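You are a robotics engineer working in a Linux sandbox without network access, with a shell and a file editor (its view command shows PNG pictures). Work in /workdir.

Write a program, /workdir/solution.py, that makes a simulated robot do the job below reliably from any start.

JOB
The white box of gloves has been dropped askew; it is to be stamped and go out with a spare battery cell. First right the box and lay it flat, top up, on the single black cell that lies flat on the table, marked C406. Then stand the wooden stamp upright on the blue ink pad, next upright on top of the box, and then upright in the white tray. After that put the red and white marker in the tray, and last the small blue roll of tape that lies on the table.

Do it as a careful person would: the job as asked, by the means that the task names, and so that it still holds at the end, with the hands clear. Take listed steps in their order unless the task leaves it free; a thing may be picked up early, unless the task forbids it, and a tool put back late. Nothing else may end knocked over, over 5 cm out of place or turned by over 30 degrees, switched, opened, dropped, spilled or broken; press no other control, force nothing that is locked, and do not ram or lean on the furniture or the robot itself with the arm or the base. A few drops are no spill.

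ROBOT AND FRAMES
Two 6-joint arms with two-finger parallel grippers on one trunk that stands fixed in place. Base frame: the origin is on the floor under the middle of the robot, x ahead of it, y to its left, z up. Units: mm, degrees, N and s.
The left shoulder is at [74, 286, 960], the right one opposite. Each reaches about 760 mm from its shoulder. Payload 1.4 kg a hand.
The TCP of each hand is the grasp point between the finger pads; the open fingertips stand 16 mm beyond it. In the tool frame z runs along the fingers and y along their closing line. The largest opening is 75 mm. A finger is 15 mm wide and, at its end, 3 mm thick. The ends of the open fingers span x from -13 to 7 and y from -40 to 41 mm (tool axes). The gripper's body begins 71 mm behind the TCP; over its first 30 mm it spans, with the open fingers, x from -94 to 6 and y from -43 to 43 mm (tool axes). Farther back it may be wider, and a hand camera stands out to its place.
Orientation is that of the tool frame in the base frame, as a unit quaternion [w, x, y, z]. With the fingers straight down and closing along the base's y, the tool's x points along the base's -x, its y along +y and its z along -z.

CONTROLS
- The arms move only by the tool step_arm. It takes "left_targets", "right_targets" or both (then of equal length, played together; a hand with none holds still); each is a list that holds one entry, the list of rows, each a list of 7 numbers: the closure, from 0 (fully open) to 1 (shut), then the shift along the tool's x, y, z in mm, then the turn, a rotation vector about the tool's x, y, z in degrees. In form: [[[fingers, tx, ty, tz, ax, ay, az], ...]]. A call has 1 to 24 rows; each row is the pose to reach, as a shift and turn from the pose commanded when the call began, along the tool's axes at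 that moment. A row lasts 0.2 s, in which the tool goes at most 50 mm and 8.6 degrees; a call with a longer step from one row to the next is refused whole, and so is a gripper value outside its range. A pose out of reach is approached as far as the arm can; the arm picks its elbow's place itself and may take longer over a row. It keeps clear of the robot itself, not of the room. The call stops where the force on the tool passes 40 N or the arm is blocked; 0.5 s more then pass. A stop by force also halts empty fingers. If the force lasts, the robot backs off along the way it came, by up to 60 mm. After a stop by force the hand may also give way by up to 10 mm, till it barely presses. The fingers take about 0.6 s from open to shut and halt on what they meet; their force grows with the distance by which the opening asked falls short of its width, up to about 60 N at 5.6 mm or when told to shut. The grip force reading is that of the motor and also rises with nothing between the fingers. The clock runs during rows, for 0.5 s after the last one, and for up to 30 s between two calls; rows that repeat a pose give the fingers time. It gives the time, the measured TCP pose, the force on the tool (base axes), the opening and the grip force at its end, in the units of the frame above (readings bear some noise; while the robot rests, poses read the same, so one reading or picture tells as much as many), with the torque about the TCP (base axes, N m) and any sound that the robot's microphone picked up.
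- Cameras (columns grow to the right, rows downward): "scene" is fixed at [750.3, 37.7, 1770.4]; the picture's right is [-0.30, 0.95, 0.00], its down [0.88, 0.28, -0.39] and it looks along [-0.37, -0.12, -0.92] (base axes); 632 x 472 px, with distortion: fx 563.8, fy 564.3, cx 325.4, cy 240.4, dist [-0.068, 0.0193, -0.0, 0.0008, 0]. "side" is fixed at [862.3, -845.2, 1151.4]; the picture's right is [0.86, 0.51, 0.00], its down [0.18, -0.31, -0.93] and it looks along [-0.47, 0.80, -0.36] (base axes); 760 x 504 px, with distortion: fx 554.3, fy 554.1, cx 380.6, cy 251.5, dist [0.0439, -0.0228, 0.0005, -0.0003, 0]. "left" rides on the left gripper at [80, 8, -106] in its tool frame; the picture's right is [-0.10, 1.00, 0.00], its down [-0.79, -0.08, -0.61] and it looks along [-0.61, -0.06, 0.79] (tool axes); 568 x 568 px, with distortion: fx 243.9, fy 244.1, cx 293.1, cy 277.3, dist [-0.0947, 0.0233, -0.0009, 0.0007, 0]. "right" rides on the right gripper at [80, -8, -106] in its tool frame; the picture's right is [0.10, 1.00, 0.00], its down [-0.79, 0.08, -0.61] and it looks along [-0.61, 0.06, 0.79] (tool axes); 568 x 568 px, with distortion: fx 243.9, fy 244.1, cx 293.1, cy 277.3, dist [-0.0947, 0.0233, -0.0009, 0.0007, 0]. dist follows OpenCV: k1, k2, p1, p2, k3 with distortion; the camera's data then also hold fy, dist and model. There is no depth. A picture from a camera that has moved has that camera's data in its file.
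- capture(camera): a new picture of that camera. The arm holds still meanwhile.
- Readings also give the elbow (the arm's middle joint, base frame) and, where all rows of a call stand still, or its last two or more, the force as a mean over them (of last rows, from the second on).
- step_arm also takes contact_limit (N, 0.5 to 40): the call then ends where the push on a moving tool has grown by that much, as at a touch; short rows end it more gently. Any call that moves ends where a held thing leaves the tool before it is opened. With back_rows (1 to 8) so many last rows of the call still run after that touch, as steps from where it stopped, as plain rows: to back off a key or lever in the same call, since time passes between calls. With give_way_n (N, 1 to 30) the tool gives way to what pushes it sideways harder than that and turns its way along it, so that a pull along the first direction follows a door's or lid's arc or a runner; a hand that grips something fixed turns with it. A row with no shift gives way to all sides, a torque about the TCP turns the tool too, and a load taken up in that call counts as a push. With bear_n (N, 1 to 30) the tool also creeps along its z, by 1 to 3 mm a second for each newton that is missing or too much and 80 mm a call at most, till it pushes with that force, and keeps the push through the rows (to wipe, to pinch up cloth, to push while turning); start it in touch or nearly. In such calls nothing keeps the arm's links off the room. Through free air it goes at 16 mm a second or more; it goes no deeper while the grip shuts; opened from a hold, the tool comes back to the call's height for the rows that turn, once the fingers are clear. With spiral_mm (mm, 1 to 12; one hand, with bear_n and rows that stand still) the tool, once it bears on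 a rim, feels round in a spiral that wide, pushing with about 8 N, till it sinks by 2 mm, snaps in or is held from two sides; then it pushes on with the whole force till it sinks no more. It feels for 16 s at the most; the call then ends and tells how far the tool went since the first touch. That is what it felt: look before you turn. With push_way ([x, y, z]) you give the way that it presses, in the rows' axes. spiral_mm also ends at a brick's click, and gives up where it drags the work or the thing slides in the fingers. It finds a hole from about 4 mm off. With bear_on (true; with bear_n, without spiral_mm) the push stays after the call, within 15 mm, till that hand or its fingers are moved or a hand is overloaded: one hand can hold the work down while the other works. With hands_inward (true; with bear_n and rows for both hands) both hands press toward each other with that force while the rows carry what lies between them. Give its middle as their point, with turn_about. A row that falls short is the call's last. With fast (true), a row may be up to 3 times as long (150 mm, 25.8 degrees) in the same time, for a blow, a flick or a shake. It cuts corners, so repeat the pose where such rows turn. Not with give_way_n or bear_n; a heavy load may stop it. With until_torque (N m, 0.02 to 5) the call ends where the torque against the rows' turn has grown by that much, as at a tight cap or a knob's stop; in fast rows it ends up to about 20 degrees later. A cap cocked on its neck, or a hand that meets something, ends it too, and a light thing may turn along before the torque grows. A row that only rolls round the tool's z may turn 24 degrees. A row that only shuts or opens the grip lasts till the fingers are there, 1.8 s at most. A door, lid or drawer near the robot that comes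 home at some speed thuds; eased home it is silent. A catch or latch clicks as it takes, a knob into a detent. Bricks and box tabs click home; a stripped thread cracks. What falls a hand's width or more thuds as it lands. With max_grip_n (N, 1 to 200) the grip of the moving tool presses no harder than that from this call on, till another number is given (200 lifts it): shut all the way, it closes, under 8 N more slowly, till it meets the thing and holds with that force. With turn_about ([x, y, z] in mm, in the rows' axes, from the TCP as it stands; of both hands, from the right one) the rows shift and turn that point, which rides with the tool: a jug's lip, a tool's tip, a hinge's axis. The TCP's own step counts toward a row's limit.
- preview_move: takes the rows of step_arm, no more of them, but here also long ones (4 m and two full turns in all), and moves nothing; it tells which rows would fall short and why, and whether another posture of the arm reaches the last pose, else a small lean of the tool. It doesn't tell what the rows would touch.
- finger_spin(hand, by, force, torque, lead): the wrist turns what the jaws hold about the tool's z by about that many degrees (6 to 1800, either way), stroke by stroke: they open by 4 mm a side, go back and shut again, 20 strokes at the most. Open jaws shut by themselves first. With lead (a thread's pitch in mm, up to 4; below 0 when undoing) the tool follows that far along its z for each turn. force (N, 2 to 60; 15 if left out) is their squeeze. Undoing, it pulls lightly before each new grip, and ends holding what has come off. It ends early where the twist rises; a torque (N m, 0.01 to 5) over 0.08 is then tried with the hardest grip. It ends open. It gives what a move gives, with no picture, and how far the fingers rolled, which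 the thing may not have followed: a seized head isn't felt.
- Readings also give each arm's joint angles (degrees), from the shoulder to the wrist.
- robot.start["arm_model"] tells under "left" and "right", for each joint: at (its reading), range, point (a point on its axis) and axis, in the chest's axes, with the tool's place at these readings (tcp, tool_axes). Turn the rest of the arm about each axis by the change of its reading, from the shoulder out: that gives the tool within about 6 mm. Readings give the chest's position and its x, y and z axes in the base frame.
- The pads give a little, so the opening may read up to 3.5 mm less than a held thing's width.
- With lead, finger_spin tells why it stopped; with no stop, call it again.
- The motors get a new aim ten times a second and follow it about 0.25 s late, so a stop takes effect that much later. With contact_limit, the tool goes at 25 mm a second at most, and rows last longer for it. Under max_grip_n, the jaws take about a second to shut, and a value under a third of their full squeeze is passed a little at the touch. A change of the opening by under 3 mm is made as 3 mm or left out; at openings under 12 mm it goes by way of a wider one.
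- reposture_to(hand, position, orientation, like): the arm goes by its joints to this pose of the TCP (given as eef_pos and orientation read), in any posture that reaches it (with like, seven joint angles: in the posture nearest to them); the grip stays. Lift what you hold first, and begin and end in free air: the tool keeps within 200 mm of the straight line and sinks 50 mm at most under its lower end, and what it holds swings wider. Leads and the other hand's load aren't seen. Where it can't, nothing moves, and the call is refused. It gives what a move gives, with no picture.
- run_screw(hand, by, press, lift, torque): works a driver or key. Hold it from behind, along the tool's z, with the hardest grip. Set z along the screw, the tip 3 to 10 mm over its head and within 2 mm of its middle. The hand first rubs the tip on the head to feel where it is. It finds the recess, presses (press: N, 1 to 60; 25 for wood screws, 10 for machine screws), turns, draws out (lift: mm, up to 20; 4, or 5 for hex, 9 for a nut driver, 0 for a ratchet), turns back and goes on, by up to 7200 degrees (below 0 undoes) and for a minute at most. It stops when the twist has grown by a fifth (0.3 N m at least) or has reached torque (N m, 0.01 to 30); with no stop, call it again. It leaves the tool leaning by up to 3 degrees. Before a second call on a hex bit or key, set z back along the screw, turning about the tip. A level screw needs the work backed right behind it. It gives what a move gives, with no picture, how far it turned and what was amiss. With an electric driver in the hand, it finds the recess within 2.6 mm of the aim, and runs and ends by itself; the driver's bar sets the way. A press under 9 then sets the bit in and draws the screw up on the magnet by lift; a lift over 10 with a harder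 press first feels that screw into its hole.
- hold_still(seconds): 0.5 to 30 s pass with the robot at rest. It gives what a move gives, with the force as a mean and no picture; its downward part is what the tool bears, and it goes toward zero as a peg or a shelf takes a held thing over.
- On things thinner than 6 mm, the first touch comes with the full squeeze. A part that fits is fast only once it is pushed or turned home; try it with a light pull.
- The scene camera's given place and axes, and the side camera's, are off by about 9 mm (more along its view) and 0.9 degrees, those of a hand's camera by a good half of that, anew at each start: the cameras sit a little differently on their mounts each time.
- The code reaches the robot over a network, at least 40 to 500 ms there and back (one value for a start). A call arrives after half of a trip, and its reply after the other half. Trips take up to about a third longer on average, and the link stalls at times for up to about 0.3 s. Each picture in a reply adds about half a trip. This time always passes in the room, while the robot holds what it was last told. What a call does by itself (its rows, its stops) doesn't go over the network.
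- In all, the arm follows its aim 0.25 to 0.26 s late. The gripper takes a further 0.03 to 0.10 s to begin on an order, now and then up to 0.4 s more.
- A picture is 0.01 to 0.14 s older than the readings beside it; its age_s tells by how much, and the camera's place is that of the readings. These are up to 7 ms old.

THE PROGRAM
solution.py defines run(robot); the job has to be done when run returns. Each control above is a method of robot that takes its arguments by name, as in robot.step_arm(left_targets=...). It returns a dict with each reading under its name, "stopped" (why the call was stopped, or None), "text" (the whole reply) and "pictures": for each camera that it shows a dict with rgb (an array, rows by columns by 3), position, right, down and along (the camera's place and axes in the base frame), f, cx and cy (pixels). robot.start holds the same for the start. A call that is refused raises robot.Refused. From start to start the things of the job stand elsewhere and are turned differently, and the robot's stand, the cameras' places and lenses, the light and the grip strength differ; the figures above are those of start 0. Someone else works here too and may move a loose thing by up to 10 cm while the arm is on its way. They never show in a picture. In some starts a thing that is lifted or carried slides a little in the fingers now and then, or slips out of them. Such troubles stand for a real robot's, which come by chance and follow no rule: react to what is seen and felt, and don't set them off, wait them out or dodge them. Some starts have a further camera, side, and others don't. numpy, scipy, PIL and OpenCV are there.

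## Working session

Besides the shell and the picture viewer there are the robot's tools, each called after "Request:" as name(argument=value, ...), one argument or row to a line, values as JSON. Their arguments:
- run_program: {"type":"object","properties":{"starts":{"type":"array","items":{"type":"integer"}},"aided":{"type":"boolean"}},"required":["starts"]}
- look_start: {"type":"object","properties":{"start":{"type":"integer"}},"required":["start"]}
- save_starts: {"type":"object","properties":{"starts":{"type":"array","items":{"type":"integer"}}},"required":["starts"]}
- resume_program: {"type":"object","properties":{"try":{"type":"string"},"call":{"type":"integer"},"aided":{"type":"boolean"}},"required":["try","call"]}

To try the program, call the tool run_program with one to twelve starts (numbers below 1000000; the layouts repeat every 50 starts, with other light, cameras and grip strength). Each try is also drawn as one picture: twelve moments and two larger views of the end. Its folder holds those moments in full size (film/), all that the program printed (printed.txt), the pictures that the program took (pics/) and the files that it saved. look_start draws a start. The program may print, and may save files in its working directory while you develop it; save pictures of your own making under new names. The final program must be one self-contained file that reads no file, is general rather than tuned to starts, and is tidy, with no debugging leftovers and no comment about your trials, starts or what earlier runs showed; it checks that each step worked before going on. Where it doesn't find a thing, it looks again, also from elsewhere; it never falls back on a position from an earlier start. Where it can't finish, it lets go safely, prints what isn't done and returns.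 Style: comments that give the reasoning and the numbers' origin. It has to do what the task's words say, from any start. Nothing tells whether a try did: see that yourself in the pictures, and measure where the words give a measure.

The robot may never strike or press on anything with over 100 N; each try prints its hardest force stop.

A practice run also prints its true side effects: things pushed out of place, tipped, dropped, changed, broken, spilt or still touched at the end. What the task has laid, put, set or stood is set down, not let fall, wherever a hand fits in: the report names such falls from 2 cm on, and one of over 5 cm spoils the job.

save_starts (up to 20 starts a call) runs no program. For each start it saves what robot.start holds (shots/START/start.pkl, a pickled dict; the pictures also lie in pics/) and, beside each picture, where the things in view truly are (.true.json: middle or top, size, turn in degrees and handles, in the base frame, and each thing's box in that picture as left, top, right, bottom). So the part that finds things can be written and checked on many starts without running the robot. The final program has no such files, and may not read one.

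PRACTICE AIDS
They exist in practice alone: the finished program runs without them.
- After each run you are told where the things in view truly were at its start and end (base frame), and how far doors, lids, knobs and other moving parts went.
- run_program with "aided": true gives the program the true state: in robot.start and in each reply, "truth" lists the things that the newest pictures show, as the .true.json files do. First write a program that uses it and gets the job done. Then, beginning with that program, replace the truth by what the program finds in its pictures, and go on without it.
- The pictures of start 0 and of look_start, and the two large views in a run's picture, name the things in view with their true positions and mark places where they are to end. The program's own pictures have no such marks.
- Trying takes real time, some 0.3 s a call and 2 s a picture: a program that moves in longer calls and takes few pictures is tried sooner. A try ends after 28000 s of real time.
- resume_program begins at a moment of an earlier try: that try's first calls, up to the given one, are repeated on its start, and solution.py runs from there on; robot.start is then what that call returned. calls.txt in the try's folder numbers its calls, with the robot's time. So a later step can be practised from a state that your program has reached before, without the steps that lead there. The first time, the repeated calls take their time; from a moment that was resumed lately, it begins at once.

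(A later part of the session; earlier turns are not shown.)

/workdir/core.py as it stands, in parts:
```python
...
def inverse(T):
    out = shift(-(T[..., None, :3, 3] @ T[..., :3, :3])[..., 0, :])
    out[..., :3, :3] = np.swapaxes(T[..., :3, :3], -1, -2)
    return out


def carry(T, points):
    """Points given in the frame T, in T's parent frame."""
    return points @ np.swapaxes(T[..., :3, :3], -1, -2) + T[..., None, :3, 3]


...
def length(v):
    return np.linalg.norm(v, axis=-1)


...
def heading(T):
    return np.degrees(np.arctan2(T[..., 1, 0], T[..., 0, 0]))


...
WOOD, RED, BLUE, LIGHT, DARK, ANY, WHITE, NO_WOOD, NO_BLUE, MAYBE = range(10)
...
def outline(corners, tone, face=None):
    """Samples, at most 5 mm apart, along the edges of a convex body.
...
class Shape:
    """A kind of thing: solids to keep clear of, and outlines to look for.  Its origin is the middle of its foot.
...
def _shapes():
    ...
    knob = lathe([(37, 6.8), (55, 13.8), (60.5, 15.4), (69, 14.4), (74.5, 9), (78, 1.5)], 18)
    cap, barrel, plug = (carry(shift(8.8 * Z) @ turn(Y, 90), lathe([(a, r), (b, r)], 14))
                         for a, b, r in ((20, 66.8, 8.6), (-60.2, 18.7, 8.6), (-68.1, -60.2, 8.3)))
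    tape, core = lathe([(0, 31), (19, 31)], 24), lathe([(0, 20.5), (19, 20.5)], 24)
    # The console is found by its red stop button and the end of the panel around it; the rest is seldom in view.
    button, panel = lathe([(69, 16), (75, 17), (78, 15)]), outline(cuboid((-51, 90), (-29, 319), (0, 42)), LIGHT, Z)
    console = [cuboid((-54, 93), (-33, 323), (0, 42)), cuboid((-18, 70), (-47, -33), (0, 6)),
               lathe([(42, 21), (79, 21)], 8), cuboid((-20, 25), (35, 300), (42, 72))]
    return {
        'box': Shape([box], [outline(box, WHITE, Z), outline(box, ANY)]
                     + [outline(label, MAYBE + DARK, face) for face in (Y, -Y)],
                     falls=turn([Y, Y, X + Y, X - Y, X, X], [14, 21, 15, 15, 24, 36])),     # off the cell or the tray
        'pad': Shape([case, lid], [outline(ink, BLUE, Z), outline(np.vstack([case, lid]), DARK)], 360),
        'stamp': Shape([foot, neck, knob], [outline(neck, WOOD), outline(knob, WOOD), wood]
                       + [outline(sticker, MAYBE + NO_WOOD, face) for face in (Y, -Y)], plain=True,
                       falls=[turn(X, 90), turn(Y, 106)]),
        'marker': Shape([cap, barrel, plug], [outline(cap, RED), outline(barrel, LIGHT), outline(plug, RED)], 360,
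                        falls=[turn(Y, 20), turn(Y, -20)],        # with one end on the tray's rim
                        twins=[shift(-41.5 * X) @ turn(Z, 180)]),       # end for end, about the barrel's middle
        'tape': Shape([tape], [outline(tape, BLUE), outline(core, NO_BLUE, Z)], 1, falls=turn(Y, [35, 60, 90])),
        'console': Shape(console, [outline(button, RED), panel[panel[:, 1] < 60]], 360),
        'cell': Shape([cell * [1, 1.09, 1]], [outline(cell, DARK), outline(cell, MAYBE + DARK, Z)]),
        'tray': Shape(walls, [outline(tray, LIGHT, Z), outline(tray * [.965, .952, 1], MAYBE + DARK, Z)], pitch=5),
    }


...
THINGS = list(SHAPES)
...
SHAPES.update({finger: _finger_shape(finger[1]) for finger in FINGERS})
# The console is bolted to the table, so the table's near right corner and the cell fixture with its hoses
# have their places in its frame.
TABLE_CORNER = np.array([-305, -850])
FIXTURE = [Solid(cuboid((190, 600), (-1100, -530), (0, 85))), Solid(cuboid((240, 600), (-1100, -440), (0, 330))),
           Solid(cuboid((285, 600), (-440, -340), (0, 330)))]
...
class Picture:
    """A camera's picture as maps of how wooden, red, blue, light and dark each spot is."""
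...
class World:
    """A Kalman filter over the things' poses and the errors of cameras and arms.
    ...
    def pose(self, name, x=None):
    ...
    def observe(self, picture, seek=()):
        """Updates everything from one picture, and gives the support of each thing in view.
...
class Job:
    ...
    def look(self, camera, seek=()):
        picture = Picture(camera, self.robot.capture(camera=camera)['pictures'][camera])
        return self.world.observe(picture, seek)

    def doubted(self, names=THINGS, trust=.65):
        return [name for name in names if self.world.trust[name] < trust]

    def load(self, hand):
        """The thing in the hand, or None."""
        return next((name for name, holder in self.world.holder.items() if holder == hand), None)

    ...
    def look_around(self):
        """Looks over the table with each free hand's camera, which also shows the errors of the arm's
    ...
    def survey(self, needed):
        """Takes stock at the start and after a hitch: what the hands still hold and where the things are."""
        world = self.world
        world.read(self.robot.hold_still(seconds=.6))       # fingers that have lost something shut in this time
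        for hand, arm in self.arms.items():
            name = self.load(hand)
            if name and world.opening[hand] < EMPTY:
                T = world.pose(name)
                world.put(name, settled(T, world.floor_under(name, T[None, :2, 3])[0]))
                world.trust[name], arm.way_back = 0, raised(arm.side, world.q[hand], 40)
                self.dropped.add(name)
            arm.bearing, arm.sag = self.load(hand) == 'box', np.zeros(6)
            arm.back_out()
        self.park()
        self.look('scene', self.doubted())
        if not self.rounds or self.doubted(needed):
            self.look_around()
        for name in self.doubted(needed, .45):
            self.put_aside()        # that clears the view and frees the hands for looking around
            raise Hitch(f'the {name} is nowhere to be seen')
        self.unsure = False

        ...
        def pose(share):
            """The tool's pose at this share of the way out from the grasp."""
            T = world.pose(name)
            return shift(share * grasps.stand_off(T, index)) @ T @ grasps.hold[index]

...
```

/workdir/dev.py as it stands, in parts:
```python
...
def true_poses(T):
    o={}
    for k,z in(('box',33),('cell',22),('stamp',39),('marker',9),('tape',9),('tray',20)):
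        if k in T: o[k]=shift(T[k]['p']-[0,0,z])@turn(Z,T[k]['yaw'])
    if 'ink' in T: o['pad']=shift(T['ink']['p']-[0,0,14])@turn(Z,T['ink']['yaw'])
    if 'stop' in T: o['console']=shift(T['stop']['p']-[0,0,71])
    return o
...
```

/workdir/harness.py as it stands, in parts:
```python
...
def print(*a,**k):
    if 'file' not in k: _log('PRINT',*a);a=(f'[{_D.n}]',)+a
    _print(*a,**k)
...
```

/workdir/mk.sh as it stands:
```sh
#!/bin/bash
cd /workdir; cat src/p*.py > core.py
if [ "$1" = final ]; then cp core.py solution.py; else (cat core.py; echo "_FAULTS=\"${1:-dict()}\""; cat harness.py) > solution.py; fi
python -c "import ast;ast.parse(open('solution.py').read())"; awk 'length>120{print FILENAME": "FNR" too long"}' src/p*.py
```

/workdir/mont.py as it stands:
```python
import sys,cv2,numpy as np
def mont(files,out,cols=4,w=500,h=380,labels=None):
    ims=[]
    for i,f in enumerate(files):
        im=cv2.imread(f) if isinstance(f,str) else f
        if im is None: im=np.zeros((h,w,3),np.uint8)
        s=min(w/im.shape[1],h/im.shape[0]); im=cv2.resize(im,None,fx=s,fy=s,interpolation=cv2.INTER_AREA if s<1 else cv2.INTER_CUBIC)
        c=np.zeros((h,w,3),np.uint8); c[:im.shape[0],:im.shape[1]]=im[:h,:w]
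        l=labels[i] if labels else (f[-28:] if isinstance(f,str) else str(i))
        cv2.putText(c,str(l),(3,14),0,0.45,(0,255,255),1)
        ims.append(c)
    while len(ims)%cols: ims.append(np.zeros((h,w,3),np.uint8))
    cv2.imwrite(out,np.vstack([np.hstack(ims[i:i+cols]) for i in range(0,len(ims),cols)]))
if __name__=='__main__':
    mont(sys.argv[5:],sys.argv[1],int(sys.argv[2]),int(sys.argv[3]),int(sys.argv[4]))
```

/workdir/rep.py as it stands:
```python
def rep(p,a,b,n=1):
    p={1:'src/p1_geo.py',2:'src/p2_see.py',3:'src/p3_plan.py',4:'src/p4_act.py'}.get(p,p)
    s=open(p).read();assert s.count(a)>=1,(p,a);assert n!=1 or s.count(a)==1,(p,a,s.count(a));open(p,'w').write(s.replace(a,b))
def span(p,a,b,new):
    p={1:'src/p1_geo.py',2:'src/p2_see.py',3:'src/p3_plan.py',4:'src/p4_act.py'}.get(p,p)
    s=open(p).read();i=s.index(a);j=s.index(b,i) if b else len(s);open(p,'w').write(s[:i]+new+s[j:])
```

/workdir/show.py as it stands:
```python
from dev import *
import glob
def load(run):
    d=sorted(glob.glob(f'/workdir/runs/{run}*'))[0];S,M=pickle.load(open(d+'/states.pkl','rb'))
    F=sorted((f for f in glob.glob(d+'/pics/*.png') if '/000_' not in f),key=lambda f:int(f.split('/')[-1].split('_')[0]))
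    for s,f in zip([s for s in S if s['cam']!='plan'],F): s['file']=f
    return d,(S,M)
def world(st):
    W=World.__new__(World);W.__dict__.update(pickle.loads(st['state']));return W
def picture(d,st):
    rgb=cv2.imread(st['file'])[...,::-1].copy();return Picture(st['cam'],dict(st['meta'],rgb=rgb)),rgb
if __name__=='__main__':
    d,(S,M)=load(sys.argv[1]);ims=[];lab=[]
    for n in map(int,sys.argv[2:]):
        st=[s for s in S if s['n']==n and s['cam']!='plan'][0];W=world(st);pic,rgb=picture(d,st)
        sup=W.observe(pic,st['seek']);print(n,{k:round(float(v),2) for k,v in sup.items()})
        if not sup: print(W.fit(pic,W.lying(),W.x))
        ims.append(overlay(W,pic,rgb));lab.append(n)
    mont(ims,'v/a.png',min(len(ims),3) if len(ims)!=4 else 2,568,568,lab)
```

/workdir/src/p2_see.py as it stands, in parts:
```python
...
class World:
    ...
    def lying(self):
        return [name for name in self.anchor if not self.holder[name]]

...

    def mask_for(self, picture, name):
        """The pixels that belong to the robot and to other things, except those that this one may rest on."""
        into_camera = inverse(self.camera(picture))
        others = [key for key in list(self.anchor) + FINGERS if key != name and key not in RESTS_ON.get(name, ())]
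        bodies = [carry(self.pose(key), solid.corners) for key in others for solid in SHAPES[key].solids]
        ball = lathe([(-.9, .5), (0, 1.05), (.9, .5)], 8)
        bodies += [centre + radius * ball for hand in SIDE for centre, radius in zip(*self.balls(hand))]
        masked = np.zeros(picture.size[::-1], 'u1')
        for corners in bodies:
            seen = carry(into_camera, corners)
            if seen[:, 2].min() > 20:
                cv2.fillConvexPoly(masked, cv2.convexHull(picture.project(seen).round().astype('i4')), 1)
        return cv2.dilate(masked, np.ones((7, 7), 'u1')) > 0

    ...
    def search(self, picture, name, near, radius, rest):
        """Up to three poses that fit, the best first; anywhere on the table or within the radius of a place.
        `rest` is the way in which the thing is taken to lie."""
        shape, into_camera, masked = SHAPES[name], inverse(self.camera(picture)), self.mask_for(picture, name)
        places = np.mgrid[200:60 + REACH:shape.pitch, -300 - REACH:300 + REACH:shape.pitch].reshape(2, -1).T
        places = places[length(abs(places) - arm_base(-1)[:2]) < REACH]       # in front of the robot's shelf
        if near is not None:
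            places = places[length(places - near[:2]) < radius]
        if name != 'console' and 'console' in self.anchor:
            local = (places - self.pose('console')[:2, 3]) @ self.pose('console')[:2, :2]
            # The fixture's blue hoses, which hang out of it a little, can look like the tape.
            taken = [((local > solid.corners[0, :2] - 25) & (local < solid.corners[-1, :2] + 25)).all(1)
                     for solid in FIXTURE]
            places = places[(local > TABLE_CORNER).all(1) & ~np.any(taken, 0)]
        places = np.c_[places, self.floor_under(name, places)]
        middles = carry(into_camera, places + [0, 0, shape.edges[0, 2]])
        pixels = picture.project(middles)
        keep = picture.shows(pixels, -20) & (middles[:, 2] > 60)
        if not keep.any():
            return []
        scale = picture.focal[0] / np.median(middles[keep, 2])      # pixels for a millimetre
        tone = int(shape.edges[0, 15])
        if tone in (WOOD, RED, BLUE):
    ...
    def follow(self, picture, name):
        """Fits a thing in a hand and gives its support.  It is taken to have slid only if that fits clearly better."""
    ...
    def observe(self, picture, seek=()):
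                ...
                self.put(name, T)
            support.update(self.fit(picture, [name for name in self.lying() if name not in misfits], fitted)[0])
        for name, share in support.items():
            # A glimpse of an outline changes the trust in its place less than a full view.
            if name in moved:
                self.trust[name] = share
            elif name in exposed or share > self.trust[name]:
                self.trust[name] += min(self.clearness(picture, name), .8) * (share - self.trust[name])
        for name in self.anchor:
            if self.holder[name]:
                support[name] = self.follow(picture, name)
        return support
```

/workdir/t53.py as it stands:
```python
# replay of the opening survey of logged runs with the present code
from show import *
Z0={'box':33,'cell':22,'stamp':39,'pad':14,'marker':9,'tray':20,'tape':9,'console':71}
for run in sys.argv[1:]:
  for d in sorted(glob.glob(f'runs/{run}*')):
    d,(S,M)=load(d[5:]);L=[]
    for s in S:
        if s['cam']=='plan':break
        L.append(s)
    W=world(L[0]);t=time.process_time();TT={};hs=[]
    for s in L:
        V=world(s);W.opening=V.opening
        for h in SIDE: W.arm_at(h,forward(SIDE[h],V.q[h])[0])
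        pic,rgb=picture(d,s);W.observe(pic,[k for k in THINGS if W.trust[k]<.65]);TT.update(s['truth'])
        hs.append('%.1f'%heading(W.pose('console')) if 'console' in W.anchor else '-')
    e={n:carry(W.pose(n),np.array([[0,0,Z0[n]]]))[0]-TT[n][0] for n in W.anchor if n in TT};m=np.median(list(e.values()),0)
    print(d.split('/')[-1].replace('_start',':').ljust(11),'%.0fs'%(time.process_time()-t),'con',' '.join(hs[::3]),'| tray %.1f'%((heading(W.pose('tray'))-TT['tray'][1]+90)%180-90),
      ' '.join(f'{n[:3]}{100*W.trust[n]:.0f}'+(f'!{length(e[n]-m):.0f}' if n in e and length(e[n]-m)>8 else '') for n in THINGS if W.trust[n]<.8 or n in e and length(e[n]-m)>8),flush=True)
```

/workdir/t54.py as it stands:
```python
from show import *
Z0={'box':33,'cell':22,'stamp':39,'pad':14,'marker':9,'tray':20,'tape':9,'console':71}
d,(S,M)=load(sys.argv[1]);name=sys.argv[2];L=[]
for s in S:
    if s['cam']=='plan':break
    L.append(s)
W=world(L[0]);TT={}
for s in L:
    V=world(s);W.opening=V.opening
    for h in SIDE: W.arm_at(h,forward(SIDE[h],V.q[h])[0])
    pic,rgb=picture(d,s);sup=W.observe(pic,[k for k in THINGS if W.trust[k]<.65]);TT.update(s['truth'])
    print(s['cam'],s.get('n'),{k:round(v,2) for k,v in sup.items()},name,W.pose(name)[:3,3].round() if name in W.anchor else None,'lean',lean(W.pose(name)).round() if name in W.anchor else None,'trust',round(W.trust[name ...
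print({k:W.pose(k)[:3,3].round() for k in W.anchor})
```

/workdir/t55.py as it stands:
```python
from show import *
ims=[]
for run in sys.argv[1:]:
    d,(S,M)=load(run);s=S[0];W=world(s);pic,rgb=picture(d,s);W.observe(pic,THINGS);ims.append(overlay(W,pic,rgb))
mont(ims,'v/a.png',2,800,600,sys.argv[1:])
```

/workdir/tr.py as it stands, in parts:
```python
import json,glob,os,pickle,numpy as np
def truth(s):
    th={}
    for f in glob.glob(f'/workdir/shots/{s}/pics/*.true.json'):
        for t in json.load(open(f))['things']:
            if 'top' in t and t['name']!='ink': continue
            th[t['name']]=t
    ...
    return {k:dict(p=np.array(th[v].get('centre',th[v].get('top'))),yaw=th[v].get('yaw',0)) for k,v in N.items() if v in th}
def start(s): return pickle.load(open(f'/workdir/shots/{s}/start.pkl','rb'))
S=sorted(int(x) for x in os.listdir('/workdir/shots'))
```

View /workdir/v/a.png

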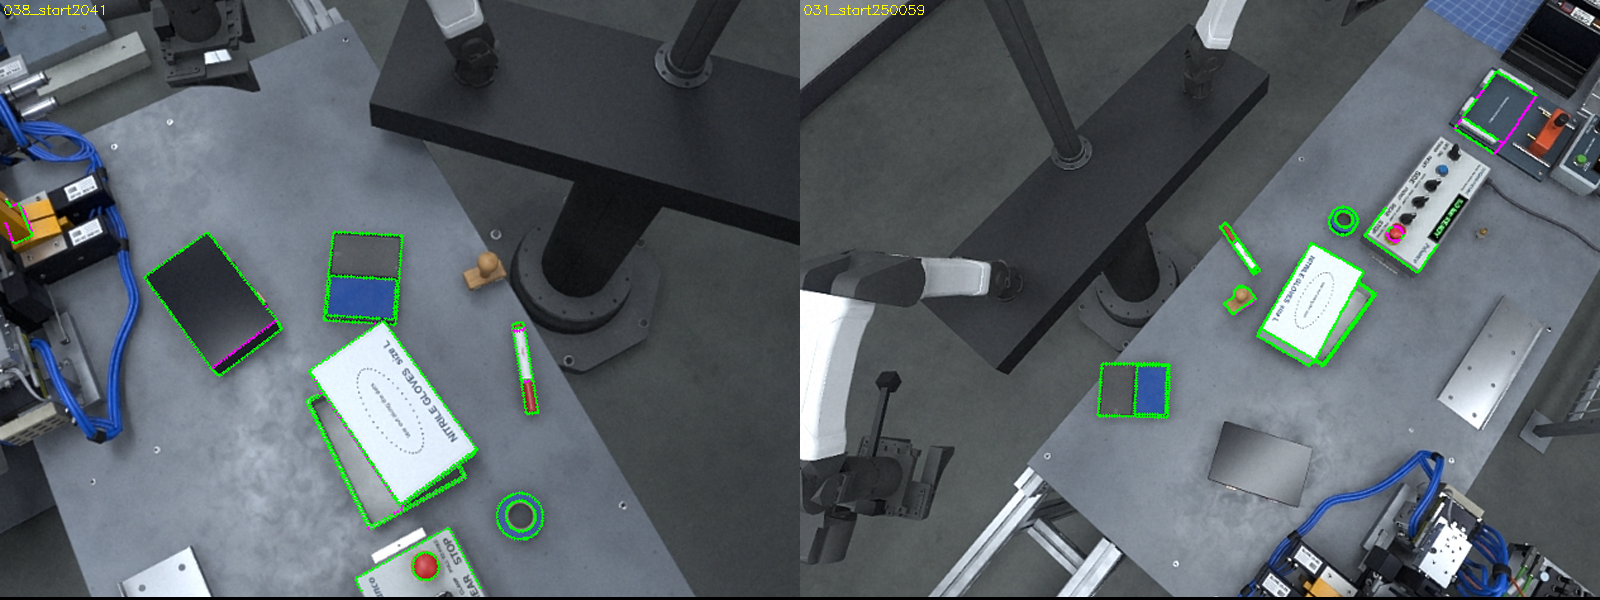

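```bash
cd /workdir && export OMP_NUM_THREADS=1 OPENBLAS_NUM_THREADS=1 && cat t2.py; cat dev.py | head -60; ls shots/0 shots/0/pics; python - <<'E'
import json
print(json.dumps(json.load(open('/workdir/shots/0/pics/000_scene.true.json')))[:2500])
E
```

```text
from dev import *
Z0={'box':33,'cell':22,'stamp':39,'pad':14,'marker':9,'tray':20,'tape':9,'console':71}
def one(s):
    st=tr.start(s);W=World(st);TT=true_poses(tr.truth(s));pic=Picture('scene',st['pictures']['scene']);t=time.time()
    sup=W.observe(pic,THINGS)
    e={n:(carry(W.pose(n),np.array([[0,0,Z0[n]]]))-carry(TT[n],np.array([[0,0,Z0[n]]])))[0,:2] for n in W.anchor if n in TT}
    m=np.median(list(e.values()),0)
    o=[]
    for n in THINGS:
        if n not in W.anchor: o.append(n[:3]+' -----');continue
        d=length(e[n]-m) if n in e else -1
        a=abs((heading(W.pose(n))-heading(TT[n])+SHAPES[n].period/2)%SHAPES[n].period-SHAPES[n].period/2) if n in TT and n not in('marker',) else 0
        o.append(f'{n[:3]} {100*W.trust.get(n,0):.0f}'+(f' !{d:.0f}' if d>10 else '')+(f' a{a:.0f}' if a>6 else ''))
    print(s,'%.0fs'%(time.time()-t),'|'.join(o),flush=True)
    return overlay(W,pic,st['pictures']['scene']['rgb'],2)
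if __name__=='__main__':
    L=list(map(int,sys.argv[1:])) or tr.S
    ims=[one(s) for s in L]
    mont(ims[:6],'v/a.png',3,640,480,L[:6])
import sys,time,pickle,os
src=''.join(open('/workdir/src/'+f).read() for f in sorted(os.listdir('/workdir/src')) if f.startswith('p') and f.endswith('.py'))
open('/workdir/core.py','w').write(src)
from core import *
import tr
from mont import mont
np.set_printoptions(precision=1,suppress=True,linewidth=200)
def true_poses(T):
    o={}
    for k,z in(('box',33),('cell',22),('stamp',39),('marker',9),('tape',9),('tray',20)):
        if k in T: o[k]=shift(T[k]['p']-[0,0,z])@turn(Z,T[k]['yaw'])
    if 'ink' in T: o['pad']=shift(T['ink']['p']-[0,0,14])@turn(Z,T['ink']['yaw'])
    if 'stop' in T: o['console']=shift(T['stop']['p']-[0,0,71])
    return o
def overlay(W,pic,rgb,S=1):
    im=cv2.resize(rgb[...,::-1],None,fx=S,fy=S,interpolation=cv2.INTER_CUBIC)
    for n in list(W.anchor)+([(pic.camera,-1),(pic.camera,1)] if pic.camera in SIDE else []):
        e=W.visible_edges(pic,n)
        if not len(e): continue
        v=Outline(pic,e,inverse(W.camera(pic))@W.pose(n));o,c=pic.nearest_edges(v.pixels,v.normals,v.tone,2);o[c==0]=9
        for p,d in zip(v.pixels,o): cv2.circle(im,tuple(np.int32(((p+.5)*S-.5)*4)),3,(0,255,0) if abs(d)<1.5 else (255,0,255),-1,cv2.LINE_8,2)
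    return im
shots/0:
pics
start.pkl

shots/0/pics:
000_left.json
000_left.png
000_left.true.json
000_right.json
000_right.png
000_right.true.json
000_scene.json
000_scene.png
000_scene.true.json
000_side.json
000_side.png
000_side.true.json
{"time_s": 0.0, "things": [{"name": "sealed box of gloves", "centre": [549.0, -46.0, 793.0], "size": [214.0, 122.0, 66.0], "yaw": -83.0, "tilt": 0, "foot_top_z": [760.0, 826.0], "box": [253, 293, 389, 390]}, {"name": "battery cell", "centre": [612.0, -326.0, 742.0], "size": [182.0, 122.0, 45.0], "yaw": -161.0, "tilt": 0, "foot_top_z": [720.0, 765.0], "box": [130, 285, 206, 388]}, {"name": "rubber stamp", "centre": [383.0, -89.0, 759.0], "size": [62.0, 32.0, 78.0], "yaw": 21.0, "tilt": 0, "foot_top_z": [720.0, 798.0], "handles": [[383.0, -89.0, 781.0]], "box": [318, 245, 335, 279]}, {"name": "ink", "top": [421.0, -192.0, 734.0], "size": [96.0, 58.0], "yaw": -175.0}, {"name": "marker pen", "centre": [358.0, -4.0, 729.0], "size": [135.0, 20.0, 18.0], "yaw": 0.0, "tilt": 0, "foot_top_z": [720.0, 738.0], "box": [358, 232, 384, 297]}, {"name": "white counting tray", "centre": [570.0, -27.0, 740.0], "size": [200.0, 150.0, 40.0], "yaw": -90.0, "tilt": 0, "foot_top_z": [720.0, 760.0], "box": [264, 334, 392, 419]}, {"name": "insulating tape", "centre": [376.0, 223.0, 729.0], "size": [62.0, 62.0, 19.0], "yaw": 172.0, "tilt": 0, "foot_top_z": [720.0, 739.0], "box": [465, 286, 500, 321]}, {"name": "ink pad", "centre": [424.0, -228.0, 728.0], "size": [110.0, 144.0, 16.0], "yaw": -175.0, "tilt": 0, "foot_top_z": [720.0, 736.0], "box": [210, 231, 295, 296]}]}
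```

```bash
cd /workdir && export OMP_NUM_THREADS=1 OPENBLAS_NUM_THREADS=1 && python - <<'E'
from rep import *
rep(1,"""        'console': Shape(console, [outline(button, RED), panel[panel[:, 1] < 60]], 360),
""","")
rep(1,"""    return {
        'box': Shape""","""    return {        # in the order in which they are searched for: each one found narrows the search for the next
        'console': Shape(console, [outline(button, RED), panel[panel[:, 1] < 60]], 360),
        'box': Shape""")
E
cat > t56.py <<'E'
from dev import *
Z0={'box':33,'cell':22,'stamp':39,'pad':14,'marker':9,'tray':20,'tape':9,'console':71}
out={}
for s in map(int,sys.argv[2:]):
    st=tr.start(s);W=World(st);TT=true_poses(tr.truth(s));pic=Picture('scene',st['pictures']['scene']);t=time.time()
    sup=W.observe(pic,THINGS)
    e={n:(carry(W.pose(n),np.array([[0,0,Z0[n]]]))-carry(TT[n],np.array([[0,0,Z0[n]]])))[0,:2] for n in W.anchor if n in TT}
    m=np.median(list(e.values()),0)
    out[s]=({n:W.pose(n) for n in W.anchor},TT,m)
    print(s,'%.0fs'%(time.time()-t),'con %.0f'%heading(W.pose('console')) if 'console' in W.anchor else 'NOCON',' '.join(f'{n[:3]}{100*W.trust[n]:.0f}'+(f'!{length(e[n]-m):.0f}' if n in e and length(e[n]-m)>10 else '') for n in THINGS if W.trust[n]<.8 or n in e and length(e[n]-m)>10),flush=True)
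pickle.dump(out,open(sys.argv[1],'wb'))
E
python t56.py /tmp/a.pkl $(seq 0 24) > /tmp/o1 & sleep 2; python t56.py /tmp/b.pkl $(seq 25 49) > /tmp/o2; wait; cat /tmp/o1 /tmp/o2
```

```text
0 4s con 1 
1 5s NOCON con0
2 4s con -0 
3 3s con 0 
4 4s con 0 
5 5s con 0 
6 4s con 1 
7 4s con -1 
8 4s NOCON con0
9 4s con -0 
10 3s con 1 
11 5s NOCON con0 sta71
12 4s con -0 
13 5s NOCON con0
14 4s NOCON con0
15 4s con 0 sta0
16 4s con -1 
17 4s con 0 
18 4s con 1 
19 4s con 0 
20 3s con 1 
21 4s con 1 
22 5s con -1 
23 4s con -1 
24 4s con -0 
25 4s con 1 
26 5s con 0 
27 4s con 1 
28 4s con -0 
29 4s con 1 
30 4s con -0 
31 4s con 0 
32 4s con 0 
33 4s NOCON con0
34 4s NOCON con0 box79
35 4s con -1 
36 4s con 0 
37 4s con -0 
38 4s NOCON con0
39 4s con 1 
40 4s con 0 
41 3s con -45 
42 4s con -0 
43 4s con -0 
44 4s con 0 
45 3s con 1 
46 4s con -0 mar0
47 5s NOCON con0 mar0
48 3s con -1 
49 5s con 0 
```

```bash
cd /workdir && python - <<'E'
import cv2
from mont import mont
L=[1,8,11,13,14,33,34,38,47]
mont([cv2.imread(f'shots/{s}/pics/000_scene.png') for s in L],'v/a.png',3,560,420,L)
E
python - <<'E'
import pickle,numpy as np
from core import *
O={**pickle.load(open('/tmp/a.pkl','rb')),**pickle.load(open('/tmp/b.pkl','rb'))}
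R={}
for s,(P,TT,m) in O.items():
    if 'console' not in P: continue
    for n in P:
        if n!='console': R.setdefault(n,[]).append((inverse(P['console'])@P[n])[:2,3])
for n,v in R.items(): print(n,np.min(v,0).round(),np.max(v,0).round())
print('console', np.min([P['console'][:2,3] for P,_,_ in O.values() if 'console' in P],0),np.max([P['console'][:2,3] for P,_,_ in O.values() if 'console' in P],0))
R={}
for s,(P,TT,m) in O.items():
    for n in TT:
        if n!='tray' and 'tray' in TT: R.setdefault(n,[]).append(length((TT[n]-TT['tray'])[:2,3]))
for n,v in R.items(): print(n,'from tray',np.min(v,0).round(),np.max(v,0).round())
E
```

```text
box [-120. -397.] [   6. -174.]
pad [-274. -770.] [ -55. -385.]
stamp [-291. -574.] [-112. -228.]
marker [-282. -395.] [-121.  -50.]
tape [-268. -179.] [-33. 122.]
cell [ -13. -691.] [ 128. -456.]
tray [ -97. -377.] [  29. -148.]
console [ 537.64032089 -155.37476321] [759.86556135 438.65941038]
box from tray 28.0 36.0
cell from tray 239.0 400.0
stamp from tray 170.0 329.0
marker from tray 119.0 290.0
tape from tray 172.0 370.0
pad from tray 219.0 484.0
console from tray 150.0 366.0
```

View /workdir/v/a.png

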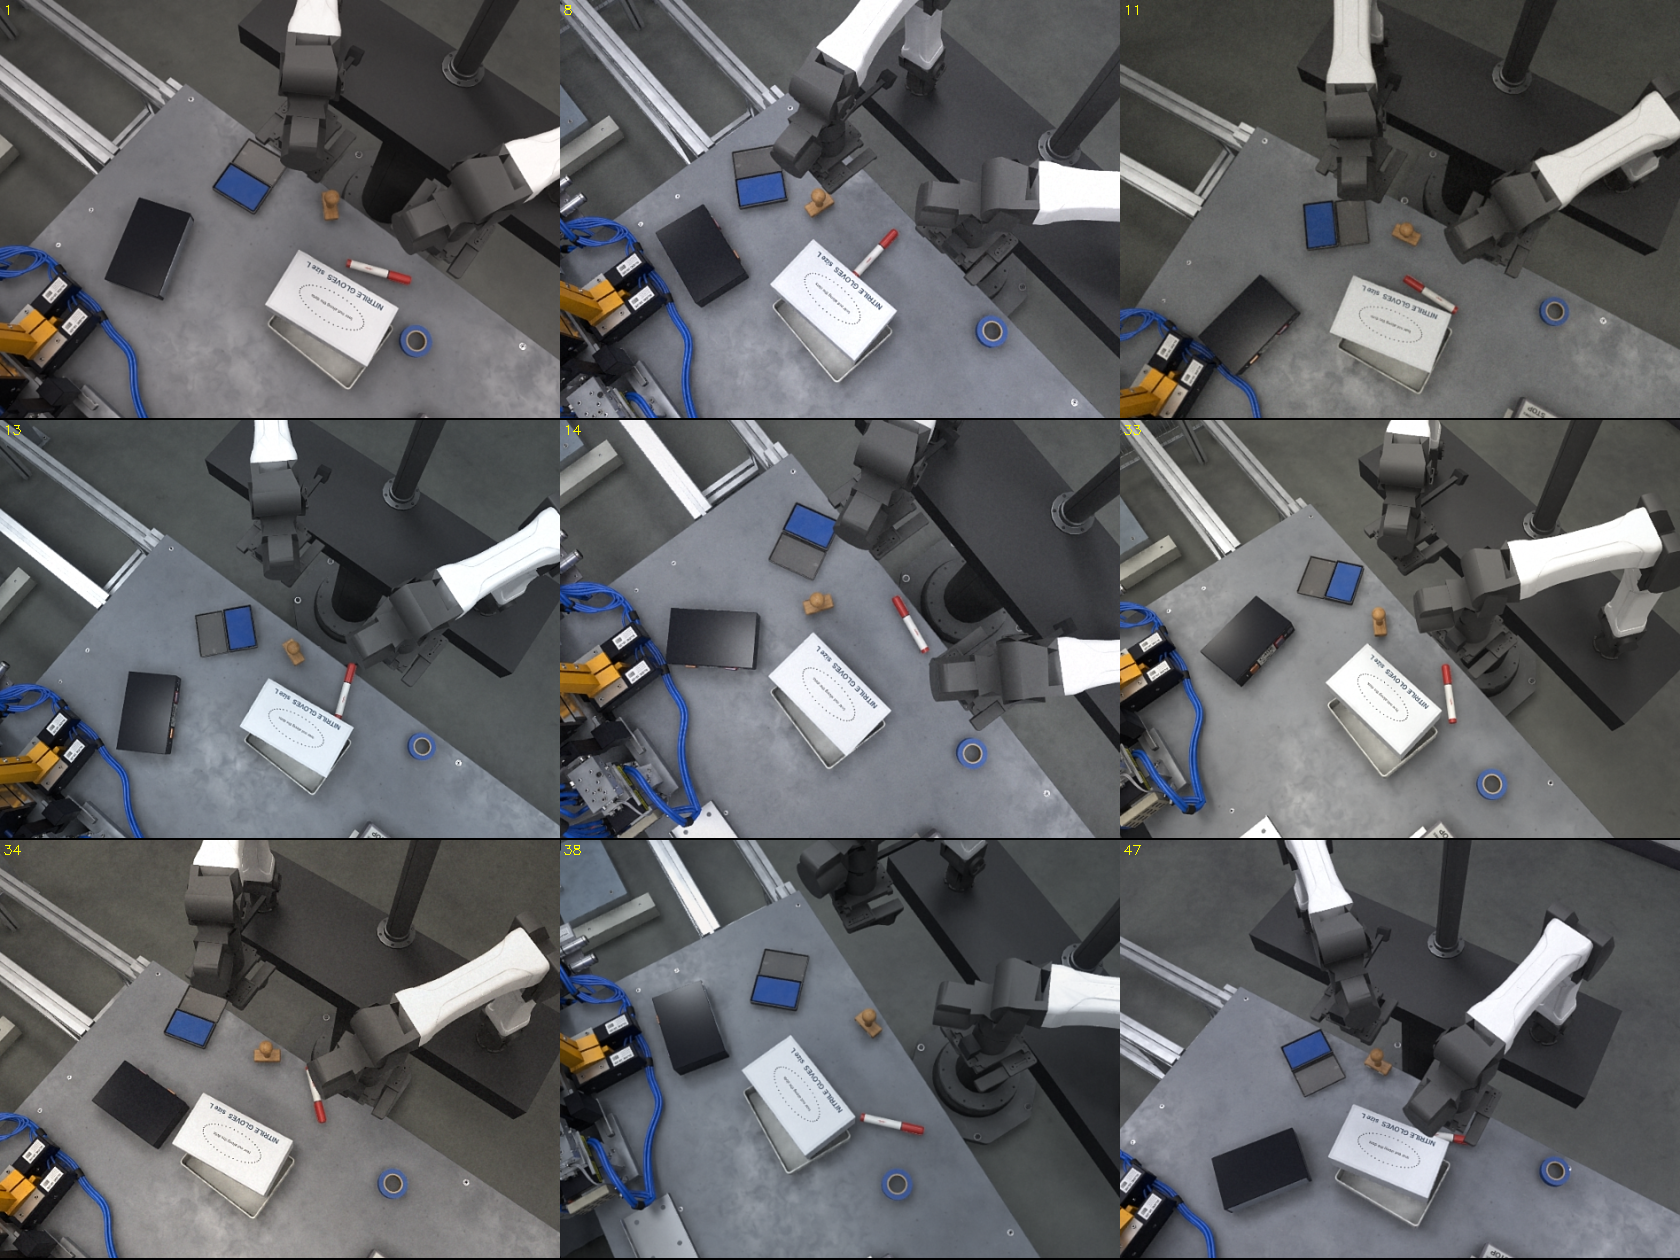

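```bash
cd /workdir && export OMP_NUM_THREADS=1 OPENBLAS_NUM_THREADS=1 && python - <<'E'
from rep import *
rep(1,"""# The console is bolted to the table, so the table's near right corner and the cell fixture with its hoses
# have their places in its frame.
TABLE_CORNER = np.array([-305, -850])
""","""# The console is bolted to the table, so the rest of the station has its place in its frame, as the fixed cameras
# show it: the free stretch of the table (from its near right corner on), and the cell fixture with its hoses.
BENCH = np.array([[-305, -850], [260, 320]])
""")
rep(2,"""    def mask_for(self""","""    def on_bench(self, places, slack=0):
        \"\"\"Which of the places (x, y) are on the free stretch of the table; any may be, till the console is found.\"\"\"
        if 'console' not in self.anchor:
            return np.ones(len(places), bool)
        local = (places - self.pose('console')[:2, 3]) @ self.pose('console')[:2, :2]

        def inside(corners, margin):
            return ((local > corners[0, :2] - margin) & (local < corners[-1, :2] + margin)).all(1)

        # The fixture's blue hoses, which hang out of it a little, can look like the tape.
        return inside(BENCH, slack) & ~np.any([inside(solid.corners, 25 - slack) for solid in FIXTURE], 0)

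    def mask_for(self""")
span(2,"""        if name != 'console' and 'console' in self.anchor:
""","""        places = np.c_[places, self.floor_under""","""        if name != 'console':
            places = places[self.on_bench(places)]
""")
rep(2,"""        for name in self.anchor:
            if self.holder[name]:
                support[name] = self.follow(picture, name)
""","""        for name in self.lying() if 'console' in moved else ():
            if not self.on_bench(self.pose(name)[None, :2, 3], 30)[0]:      # it was some part of the station
                self.trust[name] = 0
                del self.anchor[name]
        for name in self.anchor:
            if self.holder[name]:
                support[name] = self.follow(picture, name)
""")
rep(4,"""            self.look_around()
        for name in self.doubted(needed, .45):""","""            self.look_around()
            if self.doubted():
                self.look('scene', self.doubted())
        for name in self.doubted(needed, .45):""")
E
cat rep.py; sed -n '/def search/,/middles = carry/p' src/p2_see.py; ./mk.sh; ls runs | sed 's/_start.*//' | sort | uniq -c | tail -20 | tr '\n' ' '
```

```text
def rep(p,a,b,n=1):
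    p={1:'src/p1_geo.py',2:'src/p2_see.py',3:'src/p3_plan.py',4:'src/p4_act.py'}.get(p,p)
    s=open(p).read();assert s.count(a)>=1,(p,a);assert n!=1 or s.count(a)==1,(p,a,s.count(a));open(p,'w').write(s.replace(a,b))
def span(p,a,b,new):
    p={1:'src/p1_geo.py',2:'src/p2_see.py',3:'src/p3_plan.py',4:'src/p4_act.py'}.get(p,p)
    s=open(p).read();i=s.index(a);j=s.index(b,i) if b else len(s);open(p,'w').write(s[:i]+new+s[j:])
    def search(self, picture, name, near, radius, rest):
        """Up to three poses that fit, the best first; anywhere on the table or within the radius of a place.
        `rest` is the way in which the thing is taken to lie."""
        shape, into_camera, masked = SHAPES[name], inverse(self.camera(picture)), self.mask_for(picture, name)
        places = np.mgrid[200:60 + REACH:shape.pitch, -300 - REACH:300 + REACH:shape.pitch].reshape(2, -1).T
        places = places[length(abs(places) - arm_base(-1)[:2]) < REACH]       # in front of the robot's shelf
        if near is not None:
            places = places[length(places - near[:2]) < radius]
        if name != 'console':
            places = places[self.on_bench(places)]
        places = np.c_[places, self.floor_under(name, places)]
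        middles = carry(into_camera, places + [0, 0, shape.edges[0, 2]])
      1 018       1 019       1 020       1 021       1 022       1 023       8 024       6 025       8 026       8 027       6 028       4 029       8 030      12 031       5 032       4 033      12 034      10 035       2 036      10 038 
```

```bash
cd /workdir && export OMP_NUM_THREADS=1 OPENBLAS_NUM_THREADS=1 && (python t53.py 038 036 034 030 > /tmp/o1 2>&1 &  sleep 3; python t53.py 031 032 033 035 > /tmp/o2 2>&1; wait; cat /tmp/o1 /tmp/o2)
```

```text
038:2000    7s con -0.7 -0.8 -0.3 | tray -0.1 
038:2004    7s con 0.2 0.6 0.5 | tray 0.5 
038:2022    8s con 0.3 0.3 0.3 | tray 0.8 
038:2026    7s con -0.9 -0.5 -0.4 | tray -0.4 
038:2030    7s con 0.9 0.3 0.2 | tray 0.5 
038:2032    7s con -0.3 -1.2 -0.4 | tray -0.0 
038:2034    7s con -3.5 -2.4 -1.2 | tray -0.0 
038:2038    8s con - 1.6 1.6 | tray 0.9 con76!12
038:2041    7s con -45.7 -45.0 -45.1 | tray -0.2 
038:42      7s con -0.1 -0.2 -0.4 | tray -0.4 
036:42      7s con -0.2 -0.2 -0.4 | tray -0.4 
036:49      7s con 0.4 0.3 -0.2 | tray 0.0 
034:15025   7s con 0.1 0.4 0.4 | tray 0.4 
034:20016   9s con - 0.2 -0.3 | tray 0.1 con81!9
034:300026  7s con 0.2 0.2 -0.2 | tray -0.1 
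034:34020   7s con 0.4 0.2 0.2 | tray 0.3 
034:4128    7s con 0.3 0.5 0.1 | tray 0.1 
034:501018  6s con 0.3 0.2 -0.4 | tray -0.5 
034:57029   7s con 1.6 1.2 0.8 | tray 1.1 
034:640023  7s con -0.6 -0.1 -0.1 | tray -0.1 
034:77719   7s con 0.7 0.6 0.5 | tray 0.7 
034:860031  7s con 0.1 0.2 -0.1 | tray 0.3 
034:8821    7s con 0.0 0.1 -0.1 | tray -0.1 
034:91022   7s con -0.6 -0.7 -0.4 | tray -0.1 
numpy/_core/fromnumeric.py:3860: RuntimeWarning: Mean of empty slice.
  return _methods._mean(a, axis=axis, dtype=dtype,
numpy/_core/_methods.py:144: RuntimeWarning: invalid value encountered in scalar divide
  ret = ret.dtype.type(ret / rcount)
Traceback (most recent call last):
  File "/workdir/t53.py", line 17, in <module>
    print(d.split('/')[-1].replace('_start',':').ljust(11),'%.0fs'%(time.process_time()-t),'con',' '.join(hs[::3]),'| tray %.1f'%((heading(W.pose('tray'))-TT['tray'][1]+90)%180-90),
                                                                                                                                                           ~~^^^^^^^^
KeyError: 'tray'
031:123456  8s con 0.7 0.8 0.4 | tray 0.7 
031:250059  7s con -0.3 -0.3 -0.3 | tray -0.2 
031:31400   7s con -0.6 -0.7 -0.1 | tray 0.1 
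031:3314    7s con 0.2 -0.3 -0.2 | tray 0.3 cel75
031:45665   7s con 0.8 0.7 0.7 | tray 0.8 
031:48203   8s con -0.3 -0.1 -0.4 | tray 0.1 con85!9
031:660404  7s con 0.7 0.9 0.5 | tray 0.5 
031:7008    7s con 1.7 0.9 0.0 | tray 0.4 
031:72851   8s con - 0.2 0.1 | tray 0.1 con79!9
031:88807   7s con -0.1 0.1 0.0 | tray 0.4 
031:9152    7s con 0.4 0.4 0.2 | tray 0.6 
031:999910  8s con 0.9 1.3 1.0 | tray 0.7 cel98!9
032:1201    9s con - 0.3 0.1 | tray 0.3 con81!11
032:1203    9s con - -0.4 -0.5 | tray -0.4 con79!13
032:1209    8s con 0.1 0.9 0.7 | tray 0.8 
032:1212    6s con 1.5 0.2 -0.7 | tray -0.5 cel78!836
032:1215    7s con -0.9 -0.3 -0.1 | tray 0.4 
033:1201    8s con - 0.4 0.2 | tray 0.2 con81!12
033:1203    8s con - -0.6 -0.7 | tray -0.4 con78!13
033:1215    7s con -0.9 -0.3 -0.0 | tray 0.3 
033:1224    7s con -0.7 -0.3 -0.5 | tray -0.2 
Traceback (most recent call last):
  File "/workdir/t53.py", line 6, in <module>
    d,(S,M)=load(d[5:]);L=[]
            ~~~~^^^^^^^
  File "/workdir/show.py", line 4, in load
    d=sorted(glob.glob(f'/workdir/runs/{run}*'))[0];S,M=pickle.load(open(d+'/states.pkl','rb'))
                                                                    ~~~~^^^^^^^^^^^^^^^^^^^^^^
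FileNotFoundError: [Errno 2] No such file or directory: '/workdir/runs/035_start40/states.pkl'
```

```bash
cd /workdir && export OMP_NUM_THREADS=1 OPENBLAS_NUM_THREADS=1 && python t54.py 032_start1212 cell | sed 's/np.float64//g'; python t55.py 032_start1212 031_start3314
```

```text
scene 4 {'console': (0.87), 'box': (1.0), 'pad': (1.0), 'stamp': (1.0), 'marker': (0.95), 'tape': (1.0), 'cell': (0.84), 'tray': (1.0)} cell [689. 620. 720.] lean 0.0 trust 0.84 truth (array([ 717., -203.,  742.]), 41.0, 0, 22)
right 6 {'console': (0.84), 'box': (0.94), 'pad': (0.99), 'stamp': (0.95), 'marker': (0.87)} cell [691. 619. 720.] lean 0.0 trust 0.84 truth (array([ 717., -203.,  742.]), 41.0, 0, 22)
right 8 {'console': (0.94), 'box': (0.93), 'pad': (0.92), 'stamp': (0.98), 'marker': (0.86)} cell [688. 619. 720.] lean 0.0 trust 0.84 truth (array([ 717., -203.,  742.]), 41.0, 0, 22)
right 10 {'console': (0.8), 'box': (0.95), 'pad': (0.93), 'stamp': (1.0), 'marker': (0.9)} cell [687. 619. 720.] lean 0.0 trust 0.84 truth (array([ 717., -203.,  742.]), 41.0, 0, 22)
left 14 {'console': (0.98), 'box': (0.93), 'pad': (0.95), 'stamp': (1.0), 'marker': (0.88), 'tape': (1.0), 'cell': (0.72), 'tray': (0.85)} cell [688. 622. 720.] lean 0.0 trust 0.77 truth (array([ 717., -203.,  742.]), 41.0, 0, 22)
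left 16 {'box': (0.97), 'pad': (0.99), 'stamp': (1.0), 'marker': (0.93)} cell [688. 623. 720.] lean 0.0 trust 0.77 truth (array([ 717., -203.,  742.]), 41.0, 0, 22)
left 18 {'console': (0.98), 'box': (0.96), 'pad': (1.0), 'stamp': (1.0), 'marker': (0.96), 'tape': (1.0), 'cell': (0.89), 'tray': (0.56)} cell [688. 623. 720.] lean 0.0 trust 0.78 truth (array([ 717., -203.,  742.]), 41.0, 0, 22)
{'console': array([668., 356., 720.]), 'box': array([612., 117., 760.]), 'pad': array([ 414., -169.,  720.]), 'stamp': array([414.,  32., 720.]), 'marker': array([513., 128., 720.]), 'tape': array([541., 381., 720.]), 'cell': array([688., 623., 720.]), 'tray': array([634., 137., 720.])}
```

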